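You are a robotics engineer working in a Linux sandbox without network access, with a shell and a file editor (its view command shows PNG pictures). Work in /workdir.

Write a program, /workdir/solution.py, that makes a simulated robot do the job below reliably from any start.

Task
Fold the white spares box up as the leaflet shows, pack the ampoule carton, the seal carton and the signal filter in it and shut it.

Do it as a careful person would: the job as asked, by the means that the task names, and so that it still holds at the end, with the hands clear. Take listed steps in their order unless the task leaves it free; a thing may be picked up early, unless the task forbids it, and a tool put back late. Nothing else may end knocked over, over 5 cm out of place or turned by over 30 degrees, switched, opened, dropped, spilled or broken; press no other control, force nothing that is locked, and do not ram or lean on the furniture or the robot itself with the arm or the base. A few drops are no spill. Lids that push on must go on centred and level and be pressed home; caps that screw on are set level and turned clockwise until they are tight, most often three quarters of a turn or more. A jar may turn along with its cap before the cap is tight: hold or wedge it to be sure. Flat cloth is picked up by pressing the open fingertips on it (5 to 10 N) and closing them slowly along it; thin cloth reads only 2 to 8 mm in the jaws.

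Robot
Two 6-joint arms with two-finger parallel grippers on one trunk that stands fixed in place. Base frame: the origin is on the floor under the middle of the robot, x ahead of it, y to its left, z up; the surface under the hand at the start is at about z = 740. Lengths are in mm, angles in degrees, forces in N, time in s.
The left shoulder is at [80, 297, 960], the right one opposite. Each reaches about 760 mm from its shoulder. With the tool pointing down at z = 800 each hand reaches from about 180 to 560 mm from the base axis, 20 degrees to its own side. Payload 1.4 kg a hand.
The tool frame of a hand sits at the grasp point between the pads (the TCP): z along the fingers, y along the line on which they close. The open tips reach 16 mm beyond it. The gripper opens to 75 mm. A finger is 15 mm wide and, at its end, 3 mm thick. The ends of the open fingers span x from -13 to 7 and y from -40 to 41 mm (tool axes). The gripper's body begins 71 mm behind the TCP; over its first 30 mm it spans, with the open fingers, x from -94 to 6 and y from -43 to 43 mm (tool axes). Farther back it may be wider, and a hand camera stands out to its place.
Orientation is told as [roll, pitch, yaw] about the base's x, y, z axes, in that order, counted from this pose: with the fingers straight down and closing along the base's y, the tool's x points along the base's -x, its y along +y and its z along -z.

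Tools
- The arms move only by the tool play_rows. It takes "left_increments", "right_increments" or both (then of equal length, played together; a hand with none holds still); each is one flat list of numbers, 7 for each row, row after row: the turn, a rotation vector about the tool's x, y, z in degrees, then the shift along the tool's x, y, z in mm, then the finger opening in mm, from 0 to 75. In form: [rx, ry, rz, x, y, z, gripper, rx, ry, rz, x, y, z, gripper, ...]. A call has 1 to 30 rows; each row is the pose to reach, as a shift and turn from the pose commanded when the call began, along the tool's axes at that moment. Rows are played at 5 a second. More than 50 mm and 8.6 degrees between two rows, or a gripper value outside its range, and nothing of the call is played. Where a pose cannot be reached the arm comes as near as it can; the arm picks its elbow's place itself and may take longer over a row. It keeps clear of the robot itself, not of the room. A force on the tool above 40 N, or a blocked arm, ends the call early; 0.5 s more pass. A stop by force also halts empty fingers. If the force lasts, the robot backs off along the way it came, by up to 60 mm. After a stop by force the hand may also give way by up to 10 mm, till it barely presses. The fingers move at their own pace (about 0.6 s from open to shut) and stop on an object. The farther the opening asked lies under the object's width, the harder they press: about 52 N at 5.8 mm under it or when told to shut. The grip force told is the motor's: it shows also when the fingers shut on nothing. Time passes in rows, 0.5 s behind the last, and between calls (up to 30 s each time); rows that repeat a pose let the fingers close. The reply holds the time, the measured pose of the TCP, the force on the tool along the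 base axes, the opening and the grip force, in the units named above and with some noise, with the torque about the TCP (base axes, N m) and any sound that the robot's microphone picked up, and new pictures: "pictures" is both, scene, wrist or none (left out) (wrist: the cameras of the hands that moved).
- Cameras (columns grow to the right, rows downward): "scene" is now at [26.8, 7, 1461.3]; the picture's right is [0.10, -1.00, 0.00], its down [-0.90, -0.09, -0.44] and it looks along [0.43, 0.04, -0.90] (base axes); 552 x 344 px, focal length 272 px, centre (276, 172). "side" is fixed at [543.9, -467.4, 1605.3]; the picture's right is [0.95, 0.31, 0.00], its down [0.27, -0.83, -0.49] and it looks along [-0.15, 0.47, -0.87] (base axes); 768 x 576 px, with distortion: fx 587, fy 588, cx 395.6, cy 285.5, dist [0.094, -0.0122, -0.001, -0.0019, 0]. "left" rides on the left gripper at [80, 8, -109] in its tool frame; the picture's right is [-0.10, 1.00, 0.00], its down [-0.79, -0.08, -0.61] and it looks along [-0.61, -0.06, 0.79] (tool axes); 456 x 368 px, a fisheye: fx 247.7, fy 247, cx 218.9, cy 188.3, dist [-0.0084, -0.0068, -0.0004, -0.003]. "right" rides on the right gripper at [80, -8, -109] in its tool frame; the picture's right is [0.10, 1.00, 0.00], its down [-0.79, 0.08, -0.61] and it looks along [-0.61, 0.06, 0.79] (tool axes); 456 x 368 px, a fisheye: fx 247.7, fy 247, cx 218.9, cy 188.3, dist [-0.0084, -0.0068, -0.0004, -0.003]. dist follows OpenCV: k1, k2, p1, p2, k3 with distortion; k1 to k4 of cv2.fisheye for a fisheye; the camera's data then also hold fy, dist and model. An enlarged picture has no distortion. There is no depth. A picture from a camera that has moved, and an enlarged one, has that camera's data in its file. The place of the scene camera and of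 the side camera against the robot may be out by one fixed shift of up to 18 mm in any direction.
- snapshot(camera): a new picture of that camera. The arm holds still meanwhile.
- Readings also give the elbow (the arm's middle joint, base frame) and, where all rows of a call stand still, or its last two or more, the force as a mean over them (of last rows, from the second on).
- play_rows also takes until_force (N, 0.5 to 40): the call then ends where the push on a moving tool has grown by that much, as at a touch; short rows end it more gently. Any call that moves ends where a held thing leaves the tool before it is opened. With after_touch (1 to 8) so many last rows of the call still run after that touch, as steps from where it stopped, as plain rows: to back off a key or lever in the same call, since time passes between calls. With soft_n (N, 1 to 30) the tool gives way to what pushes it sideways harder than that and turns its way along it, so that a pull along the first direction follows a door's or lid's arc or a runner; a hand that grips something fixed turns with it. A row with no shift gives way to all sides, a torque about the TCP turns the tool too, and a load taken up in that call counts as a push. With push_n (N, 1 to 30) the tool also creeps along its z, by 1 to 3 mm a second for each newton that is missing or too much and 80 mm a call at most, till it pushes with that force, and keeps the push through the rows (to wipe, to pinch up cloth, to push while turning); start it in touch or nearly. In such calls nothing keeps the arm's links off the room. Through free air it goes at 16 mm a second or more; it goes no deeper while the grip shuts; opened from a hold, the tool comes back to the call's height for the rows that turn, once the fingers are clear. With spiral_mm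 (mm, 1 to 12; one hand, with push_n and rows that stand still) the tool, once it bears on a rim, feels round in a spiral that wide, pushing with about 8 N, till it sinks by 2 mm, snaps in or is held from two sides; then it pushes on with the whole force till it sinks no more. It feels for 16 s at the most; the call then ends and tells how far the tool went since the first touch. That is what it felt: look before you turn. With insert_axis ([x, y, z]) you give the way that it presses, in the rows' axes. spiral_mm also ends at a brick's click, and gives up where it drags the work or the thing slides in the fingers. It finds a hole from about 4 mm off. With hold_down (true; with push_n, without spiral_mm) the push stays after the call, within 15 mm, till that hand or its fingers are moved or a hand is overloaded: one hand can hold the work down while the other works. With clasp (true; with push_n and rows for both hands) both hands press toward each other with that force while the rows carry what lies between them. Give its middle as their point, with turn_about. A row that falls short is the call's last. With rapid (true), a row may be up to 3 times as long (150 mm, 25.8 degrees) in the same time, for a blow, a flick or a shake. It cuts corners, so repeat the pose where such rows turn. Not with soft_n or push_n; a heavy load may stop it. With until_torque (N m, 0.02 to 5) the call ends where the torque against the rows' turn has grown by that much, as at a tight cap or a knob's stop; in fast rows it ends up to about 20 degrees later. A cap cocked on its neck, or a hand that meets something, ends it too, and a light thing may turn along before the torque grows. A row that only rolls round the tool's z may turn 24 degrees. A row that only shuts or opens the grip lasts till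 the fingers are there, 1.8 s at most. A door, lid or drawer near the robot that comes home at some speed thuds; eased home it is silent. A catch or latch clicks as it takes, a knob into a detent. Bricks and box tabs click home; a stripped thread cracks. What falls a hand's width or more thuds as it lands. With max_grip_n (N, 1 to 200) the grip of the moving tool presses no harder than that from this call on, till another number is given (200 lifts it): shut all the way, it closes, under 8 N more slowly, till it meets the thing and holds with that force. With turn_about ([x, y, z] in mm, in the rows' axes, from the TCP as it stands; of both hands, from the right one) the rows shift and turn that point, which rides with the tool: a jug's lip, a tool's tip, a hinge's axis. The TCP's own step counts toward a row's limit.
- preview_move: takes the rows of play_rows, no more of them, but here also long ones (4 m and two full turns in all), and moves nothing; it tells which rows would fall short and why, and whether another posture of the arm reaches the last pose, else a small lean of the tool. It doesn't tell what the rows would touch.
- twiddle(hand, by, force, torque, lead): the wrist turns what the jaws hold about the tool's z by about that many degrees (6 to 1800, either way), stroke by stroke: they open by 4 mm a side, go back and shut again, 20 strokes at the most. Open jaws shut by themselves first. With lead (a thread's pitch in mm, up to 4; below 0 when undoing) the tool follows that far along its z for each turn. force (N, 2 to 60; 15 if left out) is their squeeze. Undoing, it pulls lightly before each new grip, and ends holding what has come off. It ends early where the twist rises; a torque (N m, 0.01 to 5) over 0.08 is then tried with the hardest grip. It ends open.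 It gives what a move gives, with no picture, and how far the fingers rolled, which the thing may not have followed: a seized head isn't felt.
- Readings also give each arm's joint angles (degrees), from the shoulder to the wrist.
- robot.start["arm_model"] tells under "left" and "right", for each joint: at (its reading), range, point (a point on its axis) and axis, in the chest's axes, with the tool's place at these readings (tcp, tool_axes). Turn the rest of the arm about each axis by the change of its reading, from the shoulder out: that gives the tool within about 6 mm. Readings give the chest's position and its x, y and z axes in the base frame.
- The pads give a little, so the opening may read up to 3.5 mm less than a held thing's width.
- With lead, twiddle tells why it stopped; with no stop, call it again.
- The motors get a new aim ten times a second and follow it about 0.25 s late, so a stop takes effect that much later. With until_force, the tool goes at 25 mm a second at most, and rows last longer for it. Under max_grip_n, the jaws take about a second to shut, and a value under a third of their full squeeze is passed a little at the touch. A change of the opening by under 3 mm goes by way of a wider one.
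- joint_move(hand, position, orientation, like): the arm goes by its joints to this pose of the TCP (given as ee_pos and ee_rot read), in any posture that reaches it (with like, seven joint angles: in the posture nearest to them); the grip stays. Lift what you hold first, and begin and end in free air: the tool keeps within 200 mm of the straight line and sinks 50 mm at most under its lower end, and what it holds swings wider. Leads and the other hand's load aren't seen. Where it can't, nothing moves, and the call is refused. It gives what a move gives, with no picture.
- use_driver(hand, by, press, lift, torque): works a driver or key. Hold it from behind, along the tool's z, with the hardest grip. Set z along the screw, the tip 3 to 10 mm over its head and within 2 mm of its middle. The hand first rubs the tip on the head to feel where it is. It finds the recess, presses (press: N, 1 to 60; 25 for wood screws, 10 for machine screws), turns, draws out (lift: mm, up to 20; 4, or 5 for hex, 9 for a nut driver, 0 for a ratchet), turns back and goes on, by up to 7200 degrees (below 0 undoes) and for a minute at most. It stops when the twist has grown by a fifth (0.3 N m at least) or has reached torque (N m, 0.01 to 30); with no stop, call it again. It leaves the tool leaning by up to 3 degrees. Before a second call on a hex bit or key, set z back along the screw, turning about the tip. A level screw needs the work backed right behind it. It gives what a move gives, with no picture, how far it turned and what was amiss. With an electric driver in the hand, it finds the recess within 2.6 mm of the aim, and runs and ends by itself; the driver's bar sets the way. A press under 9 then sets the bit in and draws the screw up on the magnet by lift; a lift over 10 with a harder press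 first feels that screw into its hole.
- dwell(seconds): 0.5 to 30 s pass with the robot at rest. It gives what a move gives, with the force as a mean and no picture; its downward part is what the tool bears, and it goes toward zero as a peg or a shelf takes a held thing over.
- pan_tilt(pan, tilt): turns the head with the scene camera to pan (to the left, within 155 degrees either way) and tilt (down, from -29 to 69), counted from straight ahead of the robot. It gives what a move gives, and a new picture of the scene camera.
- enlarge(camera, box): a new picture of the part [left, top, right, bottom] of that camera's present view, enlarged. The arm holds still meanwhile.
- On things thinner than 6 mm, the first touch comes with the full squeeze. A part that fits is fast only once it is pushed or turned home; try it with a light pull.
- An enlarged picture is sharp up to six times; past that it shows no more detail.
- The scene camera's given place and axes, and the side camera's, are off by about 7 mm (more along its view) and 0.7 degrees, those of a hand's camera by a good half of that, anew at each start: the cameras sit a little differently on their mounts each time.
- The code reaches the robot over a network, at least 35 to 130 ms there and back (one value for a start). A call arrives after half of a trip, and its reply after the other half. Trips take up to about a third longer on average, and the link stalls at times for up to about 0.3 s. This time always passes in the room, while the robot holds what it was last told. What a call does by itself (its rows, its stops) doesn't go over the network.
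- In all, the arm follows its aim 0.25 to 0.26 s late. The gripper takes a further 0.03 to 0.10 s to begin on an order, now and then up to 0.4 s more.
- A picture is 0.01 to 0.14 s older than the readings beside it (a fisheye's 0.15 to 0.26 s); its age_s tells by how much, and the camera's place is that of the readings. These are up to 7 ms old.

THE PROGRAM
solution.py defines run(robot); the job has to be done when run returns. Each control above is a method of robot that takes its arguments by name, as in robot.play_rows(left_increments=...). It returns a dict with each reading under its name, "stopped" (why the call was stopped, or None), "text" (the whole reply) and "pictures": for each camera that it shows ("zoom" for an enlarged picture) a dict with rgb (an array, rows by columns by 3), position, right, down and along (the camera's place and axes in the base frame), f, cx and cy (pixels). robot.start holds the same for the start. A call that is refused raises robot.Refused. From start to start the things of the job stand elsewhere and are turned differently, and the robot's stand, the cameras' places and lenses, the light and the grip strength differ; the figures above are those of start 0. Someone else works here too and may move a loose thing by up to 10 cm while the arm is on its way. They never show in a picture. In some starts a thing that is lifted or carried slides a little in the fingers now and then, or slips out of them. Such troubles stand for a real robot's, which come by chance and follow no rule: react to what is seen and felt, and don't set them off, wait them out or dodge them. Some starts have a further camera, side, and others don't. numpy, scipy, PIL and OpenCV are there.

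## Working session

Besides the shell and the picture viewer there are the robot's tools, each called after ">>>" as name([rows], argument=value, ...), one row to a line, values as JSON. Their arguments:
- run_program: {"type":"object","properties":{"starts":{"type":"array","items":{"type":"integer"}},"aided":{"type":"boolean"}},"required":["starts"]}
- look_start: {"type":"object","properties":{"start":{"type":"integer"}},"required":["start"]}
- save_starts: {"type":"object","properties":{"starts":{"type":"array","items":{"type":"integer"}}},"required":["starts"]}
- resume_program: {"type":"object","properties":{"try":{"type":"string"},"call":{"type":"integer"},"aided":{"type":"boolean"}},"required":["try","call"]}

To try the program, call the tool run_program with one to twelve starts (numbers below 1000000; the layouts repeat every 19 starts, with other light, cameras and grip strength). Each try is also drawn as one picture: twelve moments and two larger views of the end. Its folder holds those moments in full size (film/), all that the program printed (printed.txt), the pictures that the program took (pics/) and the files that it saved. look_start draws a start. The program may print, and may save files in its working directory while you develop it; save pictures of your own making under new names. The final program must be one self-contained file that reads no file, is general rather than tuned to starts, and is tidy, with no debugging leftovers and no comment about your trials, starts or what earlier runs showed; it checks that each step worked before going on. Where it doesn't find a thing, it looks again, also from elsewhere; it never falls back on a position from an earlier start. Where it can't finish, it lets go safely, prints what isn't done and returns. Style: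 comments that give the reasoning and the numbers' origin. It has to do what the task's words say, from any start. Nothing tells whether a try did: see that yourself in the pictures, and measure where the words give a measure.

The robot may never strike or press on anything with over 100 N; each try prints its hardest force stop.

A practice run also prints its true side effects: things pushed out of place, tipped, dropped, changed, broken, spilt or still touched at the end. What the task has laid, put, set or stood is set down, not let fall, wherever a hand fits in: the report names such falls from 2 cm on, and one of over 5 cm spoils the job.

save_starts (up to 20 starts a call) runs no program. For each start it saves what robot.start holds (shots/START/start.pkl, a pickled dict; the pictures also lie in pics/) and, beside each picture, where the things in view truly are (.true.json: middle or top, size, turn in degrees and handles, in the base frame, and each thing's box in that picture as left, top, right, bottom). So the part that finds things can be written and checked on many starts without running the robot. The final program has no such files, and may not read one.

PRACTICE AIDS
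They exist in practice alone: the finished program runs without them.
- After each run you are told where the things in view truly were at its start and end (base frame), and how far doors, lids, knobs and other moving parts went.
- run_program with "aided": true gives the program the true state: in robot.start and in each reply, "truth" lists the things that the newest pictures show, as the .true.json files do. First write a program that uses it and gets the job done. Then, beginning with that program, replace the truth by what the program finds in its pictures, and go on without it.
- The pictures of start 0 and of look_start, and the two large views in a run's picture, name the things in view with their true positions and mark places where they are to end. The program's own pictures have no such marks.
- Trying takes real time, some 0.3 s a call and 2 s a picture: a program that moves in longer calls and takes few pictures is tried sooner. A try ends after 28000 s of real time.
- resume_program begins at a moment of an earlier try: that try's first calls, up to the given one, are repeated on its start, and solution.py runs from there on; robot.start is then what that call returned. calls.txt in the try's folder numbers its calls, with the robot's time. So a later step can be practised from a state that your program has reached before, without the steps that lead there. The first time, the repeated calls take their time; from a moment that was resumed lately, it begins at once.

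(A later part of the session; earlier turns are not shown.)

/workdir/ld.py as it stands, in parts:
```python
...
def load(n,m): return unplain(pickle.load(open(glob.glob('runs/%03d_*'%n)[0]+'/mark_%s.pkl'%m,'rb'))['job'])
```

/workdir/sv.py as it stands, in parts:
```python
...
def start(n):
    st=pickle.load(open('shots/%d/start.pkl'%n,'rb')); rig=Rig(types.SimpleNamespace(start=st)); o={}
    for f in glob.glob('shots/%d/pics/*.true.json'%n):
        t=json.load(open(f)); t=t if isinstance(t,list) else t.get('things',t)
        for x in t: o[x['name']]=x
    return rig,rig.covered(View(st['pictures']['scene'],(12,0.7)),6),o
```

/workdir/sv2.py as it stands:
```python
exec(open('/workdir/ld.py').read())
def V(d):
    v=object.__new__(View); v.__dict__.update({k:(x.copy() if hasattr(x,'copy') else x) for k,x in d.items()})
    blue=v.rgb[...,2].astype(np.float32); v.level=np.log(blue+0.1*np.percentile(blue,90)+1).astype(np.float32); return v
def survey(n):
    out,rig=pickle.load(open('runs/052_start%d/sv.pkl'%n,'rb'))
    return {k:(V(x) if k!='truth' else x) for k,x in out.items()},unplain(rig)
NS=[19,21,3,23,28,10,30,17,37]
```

```bash
cd /workdir && grep -n "def s_roll" -A60 old/exp_044.py | head -120; ls old
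```

```text
53:def s_roll(J):
54-    L,R=J.rig.arms; rig=J.rig; B=J.box; U=-20
55-    def pose(v,h,lean,g,F=(0,0,0)): return touching(J.box(U,v,h),J.box.R@rv([-lean,0,0])@DOWN,g,[0,g/2+1.5,16],J.box.R@F)
56-    def step(tag,*poses,z=0):
57-        ok=rig.go(R,*poses,speed=60); hand(J,tag,R,[0,R.gap/2+1.5,16])
58-        if z or not ok: zoom(J,B(0,-70,40),130)
59-        if not ok: raise Trouble(tag)
60-    arc=lambda t,g,r=80,F=3: pose(-81.5-r*cos(t),r*sin(t),-35,g,F*np.array([0,sin(t),cos(t)]))
61-    step('under',arc(14,0,F=0),arc(30,0),arc(45,0),arc(60,0,F=3),arc(75,75,80,3),pose(-81,85,-35,75,(0,4,0)),pose(-62,76,-32,75,(0,3,-3)),pose(-48,60,-28,60,(0,1,-5)),
62-         pose(-44,44,-24,45,(0,0,-6)),pose(-48,28,-8,38,(0,0,-5)),pose(-53,14,10,32,(0,0,-3)))
63-    def P(lean,w,g,N=2): return touching(J.box(U,-83+w/2,30),J.box.R@rv([-lean,0,0])@DOWN,g,[0,0,-2],(0,0,-N))
64-    def do(tag,*poses,**k): rig.go(R,*poses,spin=15,**k); hand(J,tag,R,[0,R.gap/2+1.5,16])
65-    do('shut',P(10,20,0),P(10,20,0),max_grip_n=25)
66-    do('lift',P(2,14,0)); do('lift',P(-4,10,0),P(-4,10,0))
67-    do('full',P(0,10,0),P(0,10,0),max_grip_n=200)
68-    for k in range(2):
69-        if R.gap>9.6: do('chew',P(0,10,R.gap+4),P(5,10,R.gap+4),P(5,10,0),P(5,10,0),P(5,10,0),P(-2,10,0),P(-2,10,0))
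70-    for l in (5,10,15,20): do('sink %d'%l,P(l,10,0,12))
71-    do('open',P(0,10,22),P(0,10,22),P(0,10,22))
72-    def Q(h,g,N=0): return Pose(J.box(U,-76,h+16),J.box.R@DOWN,g,-N*UP)
73-    do('up',Q(62,22),Q(62,0))
74-    for N in (5,15,28): rig.go(R,Q(52,0,N),speed=40); hand(J,'press',R)
75-    rig.go(R,Q(80,0)); hand(J,'off',R)
76-def run(robot): staged(robot,Folder,[s_cal,s_near,s_far,s_ears,s_front,s_roll])
box.py
dev.py
exp_044.py
kin.py
mot.py
see.py
src_052
t2.py
t_b_050.py
```

```bash
cd /workdir && for s in 16 28 19; do echo == $s; sed -n '/MARK raise_sides/,/MARK roll_front/p' runs/053_start$s/log.txt | grep -v -E "land|shut |twist|> " | sed -E 's/ [0-9]+\/[0-9]+//g; s/\[[^]]*\] y[-0-9.]+//; s/\|.*//' | cut -c1-150; done
```

```text
== 16
MARK raise_sides 103 141.7
crease side- right 0 -1 room 15
  look3     TRUE  
side-  roll 56.6 t161 [12.3  5.8 29.7] N 21 Fe -6 g 56.0 0.1 lag 79 s-=8 
  look4  s-=6   TRUE s-=8 
side-  roll 58.8 t177 [20.5  5.4 29.2] N 22 Fe -4 g 58.9 0.0 lag 78 s-=14 
  look5  s-=12   TRUE s-=14 
side-  roll 56.5 t192 [16.   5.8 30.2] N 22 Fe -7 g 56.6 4.2 lag 81 s-=44 
  look6  s-=15   TRUE s-=17 
  look7  s-=38   TRUE s-=39 
side-  fold 152 gap 17.1 t229 [28.1  5.2 34. ] N 16 Fe -6 g 17.6 4.4 lag 76 s-=135 
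  look8  s-=71   TRUE s-=71 
side-  fold 152 gap 27.2 t240 [47.   5.3 34.3] N 16 Fe -5 g 28.1 4.2 lag 78 s-=140 
  look9  s-=77   TRUE s-=78 
side-  fold 160 gap 19.8 t252 [44.8  6.2 35. ] N 16 Fe -4 g 20.7 5.9 lag 81 s-=142 
  look10  s-=81   TRUE s-=81 
arrange ['side+', 'right', 55, -1] fine False fits -1 target [355. -70.] 0.0 score 14
move_box right ['side-', 20, -1] room 30
  look11  s-=81   TRUE s-=81 
  look12  s-=81   TRUE s-=82 
crease side+ right 55 1 room 16
  look13  s-=80   TRUE  
side+  roll 56.5 t284 [21.8  3.1 28.8] N 25 Fe -5 g 56.2 0.0 lag 136 s+=12 
  look14  s-=80 s+=11   TRUE s+=12 
side+  roll 56.9 t299 [24.2  4.9 28.9] N 26 Fe -4 g 55.4 0.1 lag 136 s+=16 
  look15  s-=80 s+=15   TRUE s+=16 
  look16  s-=79 s+=44   TRUE s+=41 
side+  fold 152 gap 19.0 t339 [33.6  6.5 34.8] N 18 Fe -4 g 19.7 4.3 lag 117 s+=136 
  look17  s-=79 s+=72   TRUE s+=72 
side+  fold 152 gap 29.6 t350 [54.6  6.1 34.2] N 19 Fe -3 g 30.5 3.2 lag 113 s+=140 
  look18  s-=79 s+=79   TRUE s-=81 s+=78 
side+  fold 157 gap 23.9 t361 [52.3  6.1 34.4] N 17 Fe -3 g 24.2 4.5 lag 113 s+=140 
  look19  s-=79 s+=82   TRUE s-=80 s+=81 
MARK turn_ears_in 256 364.9
arrange () fine True fits 28 target [365. -70.] 0.0 score 15
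move_box right ['side+', -20, -1] room 23
  look20  s-=79 s+=81   TRUE s-=80 s+=81 
  look21  s-=79 s+=82   TRUE s-=80 s+=81 
  look22  s-=79 fe-=1 s+=81   TRUE s-=80 
front ear- r t400 [-89.2 -44.5  27.8] F [1.9 3.9 0.7] g 1.8 57.7 s-=90 fe-=159 bw=-2 lid=1 
  look23  s-=80 fe-=93 s+=81   TRUE s-=82 fe-=91 
  look24  s-=80 fe-=93 s+=81 fe+=1   TRUE s+=80 
front ear+ r t422 [ 73.2 -49.8  28.7] F [4.1 0.2 0.7] g 2.7 58.1 s+=86 fe+=143 
  look25  s-=80 fe-=92 s+=81 fe+=83   TRUE s+=81 fe+=82 
  look26  s-=80 fe-=93 be-=3 s+=82 fe+=83   TRUE s-=82 s+=81 fe-=91 fe+=82 
back ear- l t456 [-92.   44.8  27.8] F [-0.2 -2.6 -0.6] g 2.1 58.1 s-=90 s+=81 fe-=91 fe+=82 be-=160 fw=-5 top=1 iw=3 bw=1 
  look27  s-=81 fe-=92 be-=92 s+=82 fe+=82   TRUE s-=82 fe-=91 fe+=82 be-=92 fw=-1 
  look28  s-=80 fe-=92 be-=93 s+=81 fe+=83 be+=1   TRUE s+=81 fe-=91 fe+=82 fw=-1 
back ear+ l t485 [58.3 57.7 27.1] F [-6.3  5.9  2.3] g 3.3 58.3 s+=85 fe-=91 fe+=82 be-=92 be+=138 bw=-1 
  look29  s-=80 fe-=92 be-=93 s+=81 fe+=83 be+=83   TRUE s+=81 fe-=91 fe+=82 be-=92 be+=83 
  look30  s-=80 fe-=93 be-=92 s+=81 fe+=83 be+=83   TRUE s+=81 fe-=91 fe+=82 be-=92 be+=83 
back ear+ l t522 [73.4 57.1 27. ] F [ 2.1 -3.4  1.3] g 2.5 57.8 s+=84 fe-=90 fe+=82 be-=92 be+=145 fw=-8 top=3 iw=4 bw=2 
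  look31  s-=80 fe-=93 be-=92 s+=79 fe+=83 be+=87   TRUE s+=79 fe-=90 fe+=82 be-=92 be+=87 
MARK roll_front 348 543.8
== 28
MARK raise_sides 103 140.3
crease side- right -35 -1 room 30
  look3     TRUE  
side-  roll 60.3 t159 [18.   3.5 28.3] N 20 Fe -6 g 59.4 0.0 lag 71 s-=0 
  look4  s-=-1   TRUE  
side-  roll 58.7 t172 [16.1  3.  28.2] N 20 Fe -7 g 57.6 0.1 lag 70 s-=0 
  look5  s-=-1   TRUE  
side-  roll 59.3 t186 [13.6  3.8 29. ] N 22 Fe -10 g 57.3 0.0 lag 71 s-=0 
  look6     TRUE  
side-  roll 59.5 t200 [17.2  3.4 28.8] N 20 Fe -6 g 58.8 0.0 lag 72 s-=1 
  look7     TRUE s-=1 
side-  roll 59.5 t213 [19.5  2.9 28. ] N 20 Fe -3 g 58.4 0.0 lag 70 s-=1 
  look8     TRUE s-=1 
side-  roll 59.4 t226 [16.   3.8 28.6] N 21 Fe -7 g 58.0 0.0 lag 71 s-=0 
  look9     TRUE  
side-  roll 60.6 t240 [17.3  3.4 28.8] N 21 Fe -7 g 59.6 0.0 lag 71 s-=1 
  look10     TRUE s-=1 
side-  roll 59.8 t253 [17.7  3.1 28.6] N 21 Fe -7 g 58.9 0.1 lag 70 s-=1 
  look11     TRUE  
side-  roll 59.6 t267 [16.6  3.1 28.6] N 20 Fe -6 g 58.9 0.1 lag 71 s-=1 
  look12     TRUE s-=1 
side-  roll 59.1 t280 [16.9  3.2 28.5] N 20 Fe -6 g 58.4 0.1 lag 71 s-=14 
  look13  s-=13   TRUE s-=14 
side-  roll 57.8 t294 [22.7  3.  28.9] N 20 Fe -6 g 56.7 0.0 lag 72 s-=15 
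  look14  s-=14   TRUE s-=15 
trouble
  look15  s-=15   TRUE s-=16 
crease side- right -55 -1 room 30
  look16  s-=15   TRUE s-=16 
side-  roll 58.2 t324 [19.9  3.5 28.9] N 21 Fe -7 g 57.7 0.1 lag 72 s-=17 
  look17  s-=15   TRUE s-=17 
  look18  s-=36   TRUE s-=38 
arrange ['side-', 'right', -55, -1] fine False fits -14 target [410.5 -68.6] -18.076041624445953 score 12
move_box right [-40] room 30
  look19  s-=36   TRUE s-=37 
crease side- right -35 -1 room 30
  look20  s-=36   TRUE s-=37 
trouble
  look21  s-=36   TRUE s-=38 
crease side- right -35 -1 room 30
  look22  s-=36   TRUE s-=38 
side-  fold 152 gap 14.1 t395 [27.4  4.1 34.2] N 16 Fe -4 g 15.2 5.6 lag 70 s-=137 
  look23  s-=70   TRUE s-=72 fe-=-1 be-=-1 
side-  fold 152 gap 26.2 t407 [51.9  4.3 33.5] N 14 Fe -4 g 27.2 4.1 lag 71 s-=142 
  look24  s-=77   TRUE s-=79 
side-  fold 160 gap 20.6 t417 [46.4  7.7 34.7] N 15 Fe -6 g 21.3 4.8 lag 76 s-=143 
  look25  s-=81   TRUE s-=82 
crease side+ right 55 1 room 8
  look26  s-=81   TRUE  
side+  roll 56.8 t437 [19.   2.  28.4] N 24 Fe -5 g 55.7 0.1 lag 130 s+=7 
  look27  s-=81 s+=6   TRUE s-=82 s+=7 
side+  roll 58.1 t452 [23.   1.9 29. ] N 22 Fe -5 g 59.3 5.5 lag 131 s+=48 
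  look28  s-=81 s+=18   TRUE s-=82 s+=20 
  look29  s-=80 s+=79   TRUE s+=32 
TROUBLE the box is not where it was thought to be s+=32 
  look30  s-=80 s+=23?   TRUE  
crease side+ right 55 1 room 29
  look31  s-=80 s+=29   TRUE s+=32 
  look32  s-=80 s+=51   TRUE s+=50 
side+  fold 152 gap 19.5 t544 [38.7  3.  33.7] N 14 Fe -5 g 20.0 5.3 lag 107 s+=138 
  look33  s-=80 s+=73   TRUE s+=73 
side+  fold 152 gap 26.7 t555 [51.6  3.2 33.7] N 15 Fe -4 g 27.4 4.9 lag 104 s+=141 
  look34  s-=80 s+=79   TRUE s-=81 s+=78 
MARK turn_ears_in 391 558.1
arrange () fine True fits 21 target [375. -70.] 0.0 score 14
move_box left ['side-', 20, 1] room 30
  look35  s-=81 s+=80   TRUE s-=81 s+=78 
  look36  s-=82 s+=80   TRUE s-=82 s+=78 
  look37  s-=81 fe-=2 s+=79   TRUE s-=82 
front ear- r t601 [-88.8 -42.4  27.6] F [ 2.7  6.2 -0.3] g 2.0 60.0 s-=90 fe-=160 bw=-3 lid=3 
  look38  s-=81 fe-=93 s+=79   TRUE s-=82 fe-=92 bw=-1 
  look39  s-=81 fe-=93 s+=79   TRUE s+=78 bw=-1 
front ear+ r t622 [ 80.9 -48.5  30.7] F [ 4.8 -0.2  1.2] g 2.6 59.4 s+=88 fe+=146 
  look40  s-=81 fe-=93 s+=79 fe+=85   TRUE s+=78 fe+=84 bw=-1 
arrange () fine False fits 8 target [375. -25.] 0.0 score 11
move_box left ['side-', 20, 1] room 30
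  look41  s-=83 fe-=93 s+=79 fe+=86   TRUE s-=82 s+=78 fe-=91 fe+=84 
  look42  s-=82 fe-=93 s+=80 fe+=84   TRUE s-=82 s+=78 fe-=91 fe+=84 
  look43  s-=81 fe-=93 be-=1 s+=80 fe+=85   TRUE s-=82 s+=78 fe-=91 fe+=84 
back ear- l t675 [-92.8  42.5  27.9] F [-0.8 -1.  -0. ] g 2.0 59.6 s-=90 s+=78 fe-=91 fe+=84 be-=160 fw=-4 iw=2 
  look44  s-=81 fe-=94 be-=94 s+=79 fe+=85   TRUE s-=83 fe-=91 fe+=84 be-=94 fw=-1 
  look45  s-=81 fe-=94 be-=94 s+=78 fe+=86   TRUE s-=83 s+=78 fe-=91 fe+=84 fw=-1 
back ear+ l t704 [59.1 57.6 28.6] F [2.5 2.  4.2] g 3.4 59.7 s+=84 fe-=91 fe+=84 be-=94 be+=134 bw=-1 
  look46  s-=81 fe-=93 be-=94 s+=79 fe+=86 be+=81   TRUE s+=79 fe-=91 fe+=84 be-=94 be+=81 
arrange () fine False fits -19 target [375. -25.] 0.0 score 11
move_box left ['side-', -20, 1] room 30
  look47  s-=83 fe-=94 be-=93 s+=79 fe+=85 be+=81   TRUE s-=82 s+=79 fe-=91 fe+=84 be-=94 be+=81 
  look48  s-=84 fe-=94 be-=94 s+=79 fe+=85 be+=81   TRUE s-=83 s+=79 fe-=91 fe+=84 be-=94 be+=81 
  look49  s-=81 fe-=93 be-=94 s+=79 fe+=85 be+=81   TRUE s+=79 fe-=91 fe+=84 be-=94 be+=81 
back ear+ l t765 [63.6 62.1 23.6] F [-3.6  2.3 -0.3] g 2.2 60.3 s+=81 fe-=91 fe+=84 be-=94 be+=144 fw=-9 top=3 iw=4 bw=2 
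  look50  s-=81 fe-=93 be-=94 s+=77 fe+=85 be+=84   TRUE s+=77 fe-=91 fe+=84 be-=94 be+=84 
MARK roll_front 510 786.9
== 19
MARK raise_sides 114 161.9
crease side+ left 0 1 room 30
  look3     TRUE  
side+  roll 55.8 t182 [14.2  2.3 30. ] N 21 Fe -4 g 55.5 0.1 lag 75 s+=14 
  look4  s+=11   TRUE s+=14 
side+  roll 56.6 t197 [16.6  2.4 30.2] N 21 Fe -8 g 58.1 5.9 lag 75 s+=46 
  look5  s+=18   TRUE s+=20 
  look6  s+=40   TRUE s+=42 
trouble
  look7  s+=48   TRUE s+=47 
arrange ['side+', 'left', 35, 1] fine False fits -11 target [412.4 133.7] -175.8488453397353 score 13
move_box left [0] room 30
  look8  s+=46   TRUE s+=47 
crease side+ left 0 1 room 30
  look9  s+=46   TRUE s+=47 
side+  fold 152 gap 15.2 t259 [28.2  5.  34.8] N 15 Fe -5 g 15.5 4.6 lag 74 s+=138 
  look10  s+=72   TRUE s+=73 
side+  fold 152 gap 25.0 t270 [49.3  3.9 34. ] N 15 Fe -3 g 26.0 4.4 lag 74 s+=142 
  look11  s+=79   TRUE s+=79 
side+  fold 157 gap 22.6 t281 [45.   4.9 34.9] N 14 Fe -4 g 23.7 5.0 lag 78 s+=142 
  look12  s+=81   TRUE s+=82 
crease side- left -55 1 room 8
  look13  s+=81   TRUE  
trouble
  look14  s-=9 s+=81   TRUE s-=10 
crease side- left -55 1 room 10
  look15  s-=9 s+=80   TRUE s-=10 
trouble
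  look16  s-=19 s+=80   TRUE s-=20 
crease side- left -55 1 room 9
  look17  s-=20 s+=80   TRUE s-=20 
  look18  s-=44 s+=80   TRUE s-=43 s+=81 fe-=1 
arrange ['side-', 'left', -55, -1] fine False fits -22 target [365.  70.] 180.0 score 15
move_box left ['side+', 20, -1] room 24
  look19  s-=44 s+=79   TRUE s-=43 s+=81 
  look20  s-=44 s+=81   TRUE s-=42 s+=82 
crease side- left -55 -1 room 30
  look21  s-=43 s+=81   TRUE s-=42 fe-=1 
side-  fold 152 gap 22.2 t394 [41.3  1.5 33.5] N 15 Fe -5 g 23.4 4.7 lag 105 s-=138 
  look22  s-=73 s+=80   TRUE s-=72 
side-  fold 152 gap 30.0 t406 [59.2  2.8 32.8] N 15 Fe -2 g 31.0 5.2 lag 102 s-=142 
  look23  s-=76 s+=80   TRUE s-=75 
side-  fold 162 gap 20.3 t416 [50.3  5.1 33.3] N 16 Fe -2 g 21.9 6.0 lag 106 s-=144 
  look24  s-=83 s+=80   TRUE s-=82 
MARK turn_ears_in 301 420.2
  look25  s-=83 s+=79 fe+=1   TRUE s+=81 
front ear+ l t443 [ 92.7 -45.2  28.5] F [ 0.4 -0.7  1.1] g 2.0 52.1 s+=91 fe+=159 
  look26  s-=83 s+=80 fe+=93   TRUE s+=82 fe+=91 
  look27  s-=83 s+=81 fe+=93   TRUE s-=82 
front ear- l t464 [-78.7 -49.9  30. ] F [ 1.1 -2.9  2.2] g 2.7 52.1 s-=88 fe-=146 
  look28  s-=83 fe-=85 s+=81 fe+=93   TRUE s-=82 fe-=84 
  look29  s-=83 fe-=85 s+=81 fe+=93 be+=1   TRUE s-=82 s+=82 fe-=84 fe+=91 
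back ear+ r t499 [88.6 41.4 28.6] F [-4.5 -6.3 -0. ] g 2.2 52.2 s-=82 s+=90 fe-=84 fe+=91 be+=160 fw=-2 iw=1 
  look30  s-=84 fe-=85 s+=81 fe+=93 be+=92   TRUE s-=82 s+=82 fe-=84 fe+=91 be+=93 
  look31  s-=82 fe-=86 s+=81 fe+=93 be+=93   TRUE s-=82 s+=82 fe-=84 fe+=91 
back ear- r t528 [-61.6  56.4  26.6] F [1.2 4.3 5.6] g 3.7 52.0 s-=85 fe-=84 fe+=91 be-=137 be+=93 
  look32  s-=82 fe-=85 be-=82 s+=81 fe+=93 be+=92   TRUE s-=83 fe-=84 fe+=91 be-=82 be+=93 
  look33  s-=83 fe-=85 be-=82 s+=81 fe+=93 be+=92   TRUE s-=83 fe-=84 fe+=91 be-=82 be+=93 
back ear- r t566 [-69.4  59.4  25.3] F [-0.7 -0.4  2. ] g 2.6 51.8 s-=83 fe-=84 fe+=91 be-=141 be+=93 fw=-4 top=1 iw=2 bw=1 
  look34  s-=80 fe-=85 be-=85 s+=81 fe+=93 be+=92   TRUE s-=80 fe-=84 fe+=91 be-=85 be+=93 
MARK roll_front 380 587.5
```

```bash
cd /workdir && nproc; grep -h "^    >" runs/053_start*/log.txt | sed -E 's/[0-9.]+/N/g' | cut -c1-170 | sort | uniq -c | sort -rn | head -20; for s in 28 19; do grep -B4 "^trouble" runs/053_start$s/log.txt | cut -c1-170 | grep -v look; done; sed -n '/look3 /,/look5 /p' runs/053_start28/log.txt | cut -c1-150 | grep -v look;  sed -n '/look12 /,/look13 /p' runs/053_start28/log.txt | cut -c1-150| grep -v look; sed -n '/look3 /,/look4 /p' runs/053_start19/log.txt | cut -c1-150| grep -v look
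```

```text
2
      2     > play_rows stopped in row N (right hand): the held thing left the tool; the commanded pose is now the measured one
      2     > play_rows stopped in row N (left hand): the force on the tool passed its limit at N N (the readings are from after the stop); the commanded pose is now the measured
      2     > play_rows stopped in row N (left hand): the arm was blocked (hand on something outside); the commanded pose is now the measured one
      2     > play_rows right hand out of reach, approached as far as the arm can: row N (row N: joint N at its end (N is at the shoulder); short by N mm and N degrees)
      1     > play_rows stopped in row N (right hand): the force on the tool passed its limit at N N (the readings are from after the stop); the commanded pose is now the measure
      1     > play_rows heard: thud
      1     > play_rows heard: click, click
side- land 23.9 t301 [25.1  3.4 -0.7] N 24 Fe 0 g 74.8 0.1 lag 57 s-=15 | 418 -61
side-  shut 65.9 t302 [24.5  3.1 -1.1] N 23 Fe -3 g 67.2 10.3 lag 46 s-=15 | 418 -61
    > play_rows stopped in row 5 (right hand): the force on the tool passed its limit at 40 N (the readings are from after the stop); the commanded pose is now the measur
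trouble
--
side-  shut 62.7 t375 [29.4  3.2 -1.3] N 24 Fe -4 g 64.8 0.1 lag 44 s-=37 | 413 -73
side-  shut 59.5 t376 [29.1  3.1 -1.1] N 24 Fe -3 g 60.6 2.5 lag 44 s-=43 | 413 -73
side-  shut 56.3 t377 [28.6  3.4 -0.9] N 25 Fe -4 g 56.7 1.6 lag 44 s-=49 | 413 -73
side-  shut 53.1 t378 [28.7  3.4 -0.9] N 23 Fe -3 g 52.8 0.8 lag 44 s-=55 | 413 -73
trouble
side+  twist 20.7 t219 [20.5  1.4 -1. ] N 25 Fe -4 g 20.6 1.7 lag 36 s+=82 | 406 129
side+ land 36.4 t226 [34.8  1.9  1.7] N 24 Fe 1 g 74.2 0.2 lag 43 s+=42 | 406 129
    > play_rows stopped in row 12 (left hand): the force on the tool passed its limit at 40 N (the readings are from after the stop); the commanded pose is now the measur
trouble
--
side- land 18.0 t298 [15.3  2.2 -2.2] N 27 Fe 3 g 74.3 0.1 lag 101 s-=0 | 421 133
side-  shut 57.3 t299 [18.   1.5 -2.7] N 24 Fe -2 g 58.2 0.1 lag 110 s-=0 | 422 133
side-  shut 54.1 t301 [16.2  1.8 -2.4] N 24 Fe -5 g 57.8 11.4 lag 111 s-=0 | 421 133
    > play_rows stopped in row 22 (left hand): the arm was blocked (hand on something outside); the commanded pose is now the measured one
trouble
--
side- land 23.1 t321 [23.8  2.7 -0.9] N 26 Fe 0 g 74.9 0.1 lag 89 s-=10 | 418 132
side-  shut 65.4 t322 [25.9  1.5 -1. ] N 25 Fe -2 g 67.2 10.1 lag 99 s-=10 | 418 132
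    > play_rows stopped in row 22 (left hand): the arm was blocked (hand on something outside); the commanded pose is now the measured one
trouble
side- land 18.0 t153 [18.3  3.5 -2.8] N 25 Fe -4 g 74.8 0.0 lag 51 s-=0 | 421 -63
side-  shut 60.3 t154 [18.3  3.3 -3.3] N 23 Fe -8 g 68.1 17.0 lag 42 s-=0 | 421 -63
side-  roll 60.3 t159 [18.   3.5 28.3] N 20 Fe -6 g 59.4 0.0 lag 71 s-=0 | 421 -63
side- land 18.0 t166 [16.6  3.1 -2.9] N 22 Fe -2 g 75.3 0.1 lag 50 s-=0 | 421 -63
side-  shut 58.7 t167 [16.8  2.9 -3.4] N 23 Fe -7 g 66.5 14.9 lag 41 s-=0 | 420 -62
side-  roll 58.7 t172 [16.1  3.  28.2] N 20 Fe -7 g 57.6 0.1 lag 70 s-=0 | 420 -62
side- land 18.0 t274 [17.   3.4 -2.7] N 24 Fe -2 g 74.7 0.0 lag 50 s-=1 | 419 -62
side-  shut 59.1 t275 [17.7  3.  -3.3] N 22 Fe -8 g 65.2 15.9 lag 41 s-=1 | 419 -62
side-  roll 59.1 t280 [16.9  3.2 28.5] N 20 Fe -6 g 58.4 0.1 lag 71 s-=14 | 419 -62
side+ land 18.0 t174 [17.5  2.1 -2.2] N 24 Fe 2 g 74.7 0.0 lag 42 s+=0 | 404 127
    > play_rows stopped in row 3 (left hand): the force on the tool passed its limit at 40 N (the readings are from after the stop); the commanded pos
side+  shut 59.6 t176 [17.4  4.9 -2.6] N 0 Fe 1 g 64.8 0.0 lag 0 s+=0 | 402 127
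side+  shut 56.4 t177 [15.   1.9 -2.2] N 27 Fe -6 g 60.9 11.7 lag 30 s+=0 | 402 127
side+  roll 55.8 t182 [14.2  2.3 30. ] N 21 Fe -4 g 55.5 0.1 lag 75 s+=14 | 402 127
```

```bash
cd /workdir && W=210 ./l3 53 19 crease_lid | grep -v -E "land|shut |twist" | sed -E 's/ [0-9]+\/[0-9]+//g; s/fw=(89|9.) top=8. iw=(9.|10.) //g' | cut -c1-170
```

```text
MARK crease_lid 428 657.2
crease wing- right 0 1 room 30
  look40 [370.4  55.1  -0.7] y179.3 s+=72   TRUE | 359 51 742 y180 t0
wing-  roll 48.3 t683 [19.5 -0.6 28.7] N 21 Fe -6 g 49.5 6.5 lag 134 w-=43 | 359 51
  look41 [369.1  54.1  -0.4] y179.2 w-=15 s+=71   TRUE w-=17 | 359 51 742 y180 t0
  look42 [342.1  44.4  -0.8] y-177.1 w-=37   TRUE w-=36 | 330 41 742 y-176 t0
wing-  fold 168 gap 7.9 t718 [34.   2.7 33.3] N 16 Fe -4 g 10.9 24.7 lag 107 w-=152 | 328 42
  look43 [339.7  44.9  -0. ] y-177.0 w-=82   TRUE w-=83 | 328 42 742 y-176 t0
wing-  fold 168 gap 17.7 t729 [52.5 -1.  16.7] N 18 Fe -2 g 17.2 0.1 lag 95 w-=169 | 327 42
  look44 [335.6  46.   -0.2] y-176.9 w-=92   TRUE w-=92 w+=1 | 324 43 742 y-176 t0
arrange ['wing+', 'right', -15, -1] fine False fits 29 target [385.  70.] -172.50000000000003 score 12
move_box left ['side-', -20, -1] room 30
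  look45 [333.1  41.4  -0.3] y-176.8 w-=92   TRUE | 324 43 742 y-176 t0
  look46 [384.7  69.5  -0.8] y-172.7 w-=92   TRUE | 373 70 741 y-172 t0
crease wing+ right -15 -1 room 19
  look47 [383.7  73.   -1. ] y-172.7 w-=93   TRUE w+=1 | 373 70 741 y-172 t0
wing+  roll 55.6 t779 [25.1  2.5 30.1] N 20 Fe -6 g 53.9 0.0 lag 77 w+=8 | 373 70
  look48 [383.   73.8  -0.4] y-172.7 w-=94 w+=6?   TRUE w+=8 | 373 70 742 y-172 t0
wing+  roll 56.6 t793 [30.4  1.  29.1] N 20 Fe -0 g 56.2 0.1 lag 75 w+=15 | 372 70
  look49 [383.   74.7  -0.3] y-172.6 w-=93 w+=16?   TRUE w+=15 | 372 70 742 y-172 t0
  look50 [394.5  67.6  -0.1] y-177.7 w-=93 w+=95?   TRUE w-=92 w+=30 | 418 67 742 y-177 t0
TROUBLE the box is not where it was thought to be w-=92 w+=30 | 418 67 742 y-177 t0
  look51 [428.1  70.6  -0.5] y-177.9 w-=93 w+=29   TRUE w+=30 | 418 67 742 y-177 t0
crease wing+ right 0 -1 room 30
  look52 [428.3  70.8  -0.9] y-177.9 w-=93 w+=30   TRUE w-=92 w+=30 | 418 67 742 y-177 t0
  look53 [431.9  70.1  -0.4] y-178.0 w-=93 w+=45   TRUE w-=92 w+=44 | 422 67 742 y-177 t0
wing+  fold 168 gap 11.8 t876 [41.   1.1 29.3] N 17 Fe -1 g 11.2 0.2 lag 67 w+=166 | 422 67
  look54 [432.4  70.2  -0.3] y-178.0 w-=93 w+=88   TRUE w-=92 w+=88 | 422 67 742 y-177 t0
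wing+  fold 168 gap 12.9 t888 [41.   1.8 26.8] N 18 Fe -7 g 11.8 0.0 lag 62 w+=168 | 422 67
  look55 [432.   70.3  -0.1] y-177.9 w-=94 w+=95   TRUE w-=92 w+=94 | 421 67 742 y-177 t0
crease flap right 0 1 room 30
  look56 [432.9  70.2  -0.1] y-178.1 w-=92 w+=95   TRUE iw=99 w-=92 w+=94 | 421 67 742 y-177 t0
flap  roll 53.6 t912 [23.2  0.2 28.9] N 20 Fe -6 g 52.3 0.0 lag 68 fl=15 | 422 65
  look57 [434.4  67.2   0.2] y-178.2 fl=15 w-=94 w+=93   TRUE iw=99 w-=92 w+=94 fl=15 | 422 65 742 y-178 t0
  look58 [423.4  70.5   0.1] y-175.9 fl=39 w-=95 w+=92   TRUE iw=99 w-=92 w+=94 fl=38 | 412 68 741 y-175 t0
flap  fold 112 gap 34.8 t952 [38.3 -0.3 20.1] N 17 Fe -7 g 34.0 0.1 lag 54 fl=102 | 412 70
  look59 [424.5  72.    0.1] y-176.0 fl=52 w-=96 w+=92   TRUE iw=99 w-=92 w+=94 fl=52 | 412 70 742 y-175 t0
flap  fold 112 gap 41.7 t962 [47.6 -0.5 19.6] N 18 Fe -7 g 41.8 0.1 lag 53 fl=106 | 412 69
  look60 [426.   72.4  -0.1] y-176.0 fl=56 w-=96 w+=92   TRUE iw=99 w-=92 w+=94 fl=56 | 412 70 741 y-175 t0
MARK raise_back 620 964.9
arrange () fine True fits 39 target [365.  70.] 180.0 score 15
move_box left ['side+', 20, -1] room 24
  look61 [422.1  71.9  -0.1] y-176.1 fl=55 w-=95 w+=93   TRUE w+=94 | 412 70 741 y-175 t0
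  look62 [369.8  66.3   0. ] y-179.6 fl=55 w-=94 w+=95   TRUE w+=94 fl=56 | 361 64 742 y-179 t0
  look63 [370.7  68.9   0.4] y-179.7 fl=55 w-=93 w+=95   TRUE w-=92 w+=94 fl=56 | 361 64 742 y-179 t0
swing r t1003 [ -1.6 203.4 178. ] F [ 0.8 -1.8 -5.7] g 2.1 52.3 bw=46 lid=9 fl=36 | 360 63 741 y-180 t0
off r t1006 [ -2.  282.2 142.9] F [-0.5 -0.4 -0.8] g 39.9 0.0 bw=15 fl=48 | 361 62 741 y-179 t0
up r t1014 [-0.1 72.4 51.1] F [-1.7  6.   2.6] g 0.1 39.2 bw=91 lid=22 | 362 72 741 y-178 t0
  look64 [371.8  73.9  -0.1] y-178.9 bw=43 lid=22 fl=55 w-=94 w+=94   TRUE bw=45 lid=20 | 362 71 741 y-178 t0
MARK pack 654 1031.5
  item ampoule carton [ 353.5 -372.3] 1.0 t1040 ('TRUE', [348.0, -379.0, 750.0], -180.0, 0)
  item ampoule carton [ 357.7 -374. ] 179.0 t1043 ('TRUE', [348.0, -379.0, 750.0], -180.0, 0)
grip ampoule carton r t1048 [ 24.3 447.3   2.7] F [ 1.4 -0.3 -0.4] g 46.5 29.4 bw=45 lid=20 w-=92 w+=94 fl=56 | 362 71 741 y-178 t0
down ampoule carton r t1055 [41.2 30.2  6.9] F [-1.4  0.6 -0.3] g 46.5 29.9 bw=45 lid=20 w+=94 | 362 71 741 y-178 t0
  item ampoule carton [331.9  44.2] 1.0 t1058 ('TRUE', [318.0, 37.0, 753.0], -178.0, 0)
  item seal carton [ 455.  -373.3] 4.0 t1064 ('TRUE', [451.0, -379.0, 750.0], -179.0, 0)
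  item seal carton [ 458.8 -374.3] 179.0 t1068 ('TRUE', [451.0, -379.0, 750.0], -179.0, 0)
grip seal carton r t1072 [-80.  448.7   2.1] F [-1.5  0.1  1. ] g 40.5 29.6 bw=45 lid=20 w-=92 w+=94 fl=56 | 362 71 741 y-178 t0
    > play_rows right hand out of reach, approached as far as the arm can: row 14 (row 14: joint 4 at its end (1 is at the shoulder); short by 13.0 mm and 0.0 degrees)
TROUBLE the right hand was stopped on its way top=80 bw=45 lid=20 w-=92 w+=94 fl=56 | 362 71 741 y-178 t0
    > play_rows right hand out of reach, approached as far as the arm can: row 2 (row 2: joint 4 at its end (1 is at the shoulder); short by 6.0 mm and 0.0 degrees)
    > play_rows heard: thud
  look65 [372.   74.5  -0.3] y-178.9 bw=43 lid=22 fl=55 w-=95 w+=93   TRUE fl=56 | 362 71 741 y-178 t0
, self.top_between(grip.p, down.p, but=name) + 35)
    ~~~~~~~~~~^^^^^^^^^^^^^^^^^^^^^^^^^^^^^^^^^^^^^^^^^^^^^^^^^^^^^^^^^^^^^^^^^^^^^^^
  File "solution.py", line 691, in travel
    raise Trouble('the %s hand was stopped on its way' % arm.name)
<run_path>.Trouble: the right hand was stopped on its way

During handling of the above exception, another exception occurred:

Traceback (most recent call last):
  File "solution.py", line 1919, in run
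    getattr(job, f)()
    ~~~~~~~~~~~~~~~^^
  File "solution.py", line 1768, in pack
    self.bring(name, partial(self.places_inside, name), self.packed)
    ~~~~~~~~~~^^^^^^^^^^^^^^^^^^^^^^^^^^^^^^^^^^^^^^^^^^^^^^^^^^^^^^
  File "solution.py", line 1315, in bring
    self.locate(name)
    ~~~~~~~~~~~^^^^^^
  File "solution.py", line 1087, in locate
    raise Trouble('the %s was not found' % name)
<run_path>.Trouble: the seal carton was not found

END t1122 fl=56 | 362 71 741 y-178 t0
```

```bash
cd /workdir && cat ed.py && ls -la --time-style=full-iso runs/053_start28 | head -12 && ls runs/053_start28/pics | wc -l && tail -3 runs/053_start*/calls.txt | cut -c1-120 && python3 -c "
import pickle;s=pickle.load(open('shots/16/start.pkl','rb'));print(s['arm_model']['left']['range'],s['arm_model']['right']['range'])"; cat t.py | head -50
```

```text
def sub(f,a,b):
    f='/workdir/src/'+f+'.py'; s=open(f).read(); assert s.count(a)==1,(f,a,s.count(a)); open(f,'w').write(s.replace(a,b))
total 21992
drwxr-xr-x  4 agent agent    4096 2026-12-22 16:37:32.474704374 +0000 .
drwxr-xr-x 66 agent agent    4096 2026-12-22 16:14:56.394639545 +0000 ..
-rw-r--r--  1 agent agent   15013 1970-01-01 00:00:00.000000000 +0000 calls.txt
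drwxr-xr-x  2 agent agent    4096 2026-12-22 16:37:32.214704362 +0000 film
-rw-r--r--  1 agent agent 1341250 1970-01-01 00:00:00.000000000 +0000 film.png
-rw-r--r--  1 agent agent  105591 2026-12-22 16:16:05.869993058 +0000 fit001.jpg
-rw-r--r--  1 agent agent  105599 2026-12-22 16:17:05.616991848 +0000 fit002.jpg
-rw-r--r--  1 agent agent  253452 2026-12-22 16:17:33.689042158 +0000 fit003.jpg
-rw-r--r--  1 agent agent  254843 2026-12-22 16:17:51.366647910 +0000 fit004.jpg
-rw-r--r--  1 agent agent  252818 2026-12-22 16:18:09.906186216 +0000 fit005.jpg
-rw-r--r--  1 agent agent  250551 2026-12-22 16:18:26.681175402 +0000 fit006.jpg
466
[[-148.0, 173.0], [-88.0, 118.0], [0.0, 0.0], [2.0, 175.0], [-88.0, 88.0], [2.0, 178.0], [-118.0, 118.0]] [[-148.0, 173.0], [-88.0, 118.0], [0.0, 0.0], [2.0, 175.0], [-88.0, 88.0], [2.0, 178.0], [-118.0, 118.0]]
exec(open('sv2.py').read())
log=lambda *a: print('     ',*a)
for n in [21,3,23]:
    o,rig=survey(n); v=o['full']; T=o['truth']; v.doubt=(12,.7); box=find_blank(v)
    J=object.__new__(Job); J.rig=rig; J.box=box; J.around=Surroundings(v,box); J.items={}
    print(n,box.o,round(box.yaw),J.around.foot,J.around.table[:,0,0].min())
    class Stop(Exception): pass
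    def move_box(t): J.box=t; print('   -> move',t.o[:2],t.yaw)
    J.move_box=move_box; log=lambda *a:None
    poses=partial(J.crease_poses,box); r={s:J.roomiest(poses,J.crease_options(s))[1] for s in SIDES}
    def cr(name,rest):
        t0=time.time(); op=J.arrange(J.crease_poses,J.crease_options(name)); print('  ',name,op[1].name,op[2:],'room %.0f fits %.0f'%(J.roomiest(partial(J.crease_poses,J.box),[op])[1],J.fits(J.box)),'%.1fs'%(time.time()-t0)); J.box.angle[name]=rest
    for s in sorted(SIDES,key=lambda s:-r[s]): cr(s,82)
    def probe(tag,f):
        real=J.arrange
        def fake(poses,options=((),),at_home=False):
            op=real(poses,options,at_home); print('  ',tag,[round(J.room(a,p)) for a,p in poses(J.box,*op)],'fits %.0f'%J.fits(J.box)); raise Stop
        J.arrange=fake
        try: f()
        except Stop: pass
        del J.arrange
    probe('fe',lambda:J.fold_ears('front',74)); probe('be',lambda:J.fold_ears('back',74))
    for k in NAMES:
        if 'ear' in k: J.box.angle[k]=90
    probe('front',J.roll_front); J.box.angle.update(front=90,top=82,inner=98)
    for w in ['wing+','wing-'][::J.box.flip]: cr(w,92)
    cr('flap',58); probe('back',J.raise_back); J.box.angle.update(back=45,lid=9); probe('pack',J.pack); probe('shut',J.shut)tail: option used in invalid context -- 3
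```

```bash
cd /workdir && for s in 3 16 19 28; do echo $s $(ls -l --time-style=+%T runs/053_start$s/fit*.jpg | awk 'NR==1||NR==3{printf "%s ",$6} END{print $6, NR}') $(tail -n1 runs/053_start$s/log.txt | cut -c1-20); done; ls -la --time-style=+%T solution.py
```

```text
3 16:16:12 16:17:16 2 END t161 | 276 56 7
16 16:16:03 16:17:36 16:30:13 42 END t737 be-=92 | 33
19 16:16:03 16:17:51 16:36:50 65 END t1122 fe-=90 fe+
28 16:16:05 16:17:33 16:37:04 67 END t1092 top=51 iw=
-rw-r--r-- 1 agent agent 105100 16:13:44 solution.py
```

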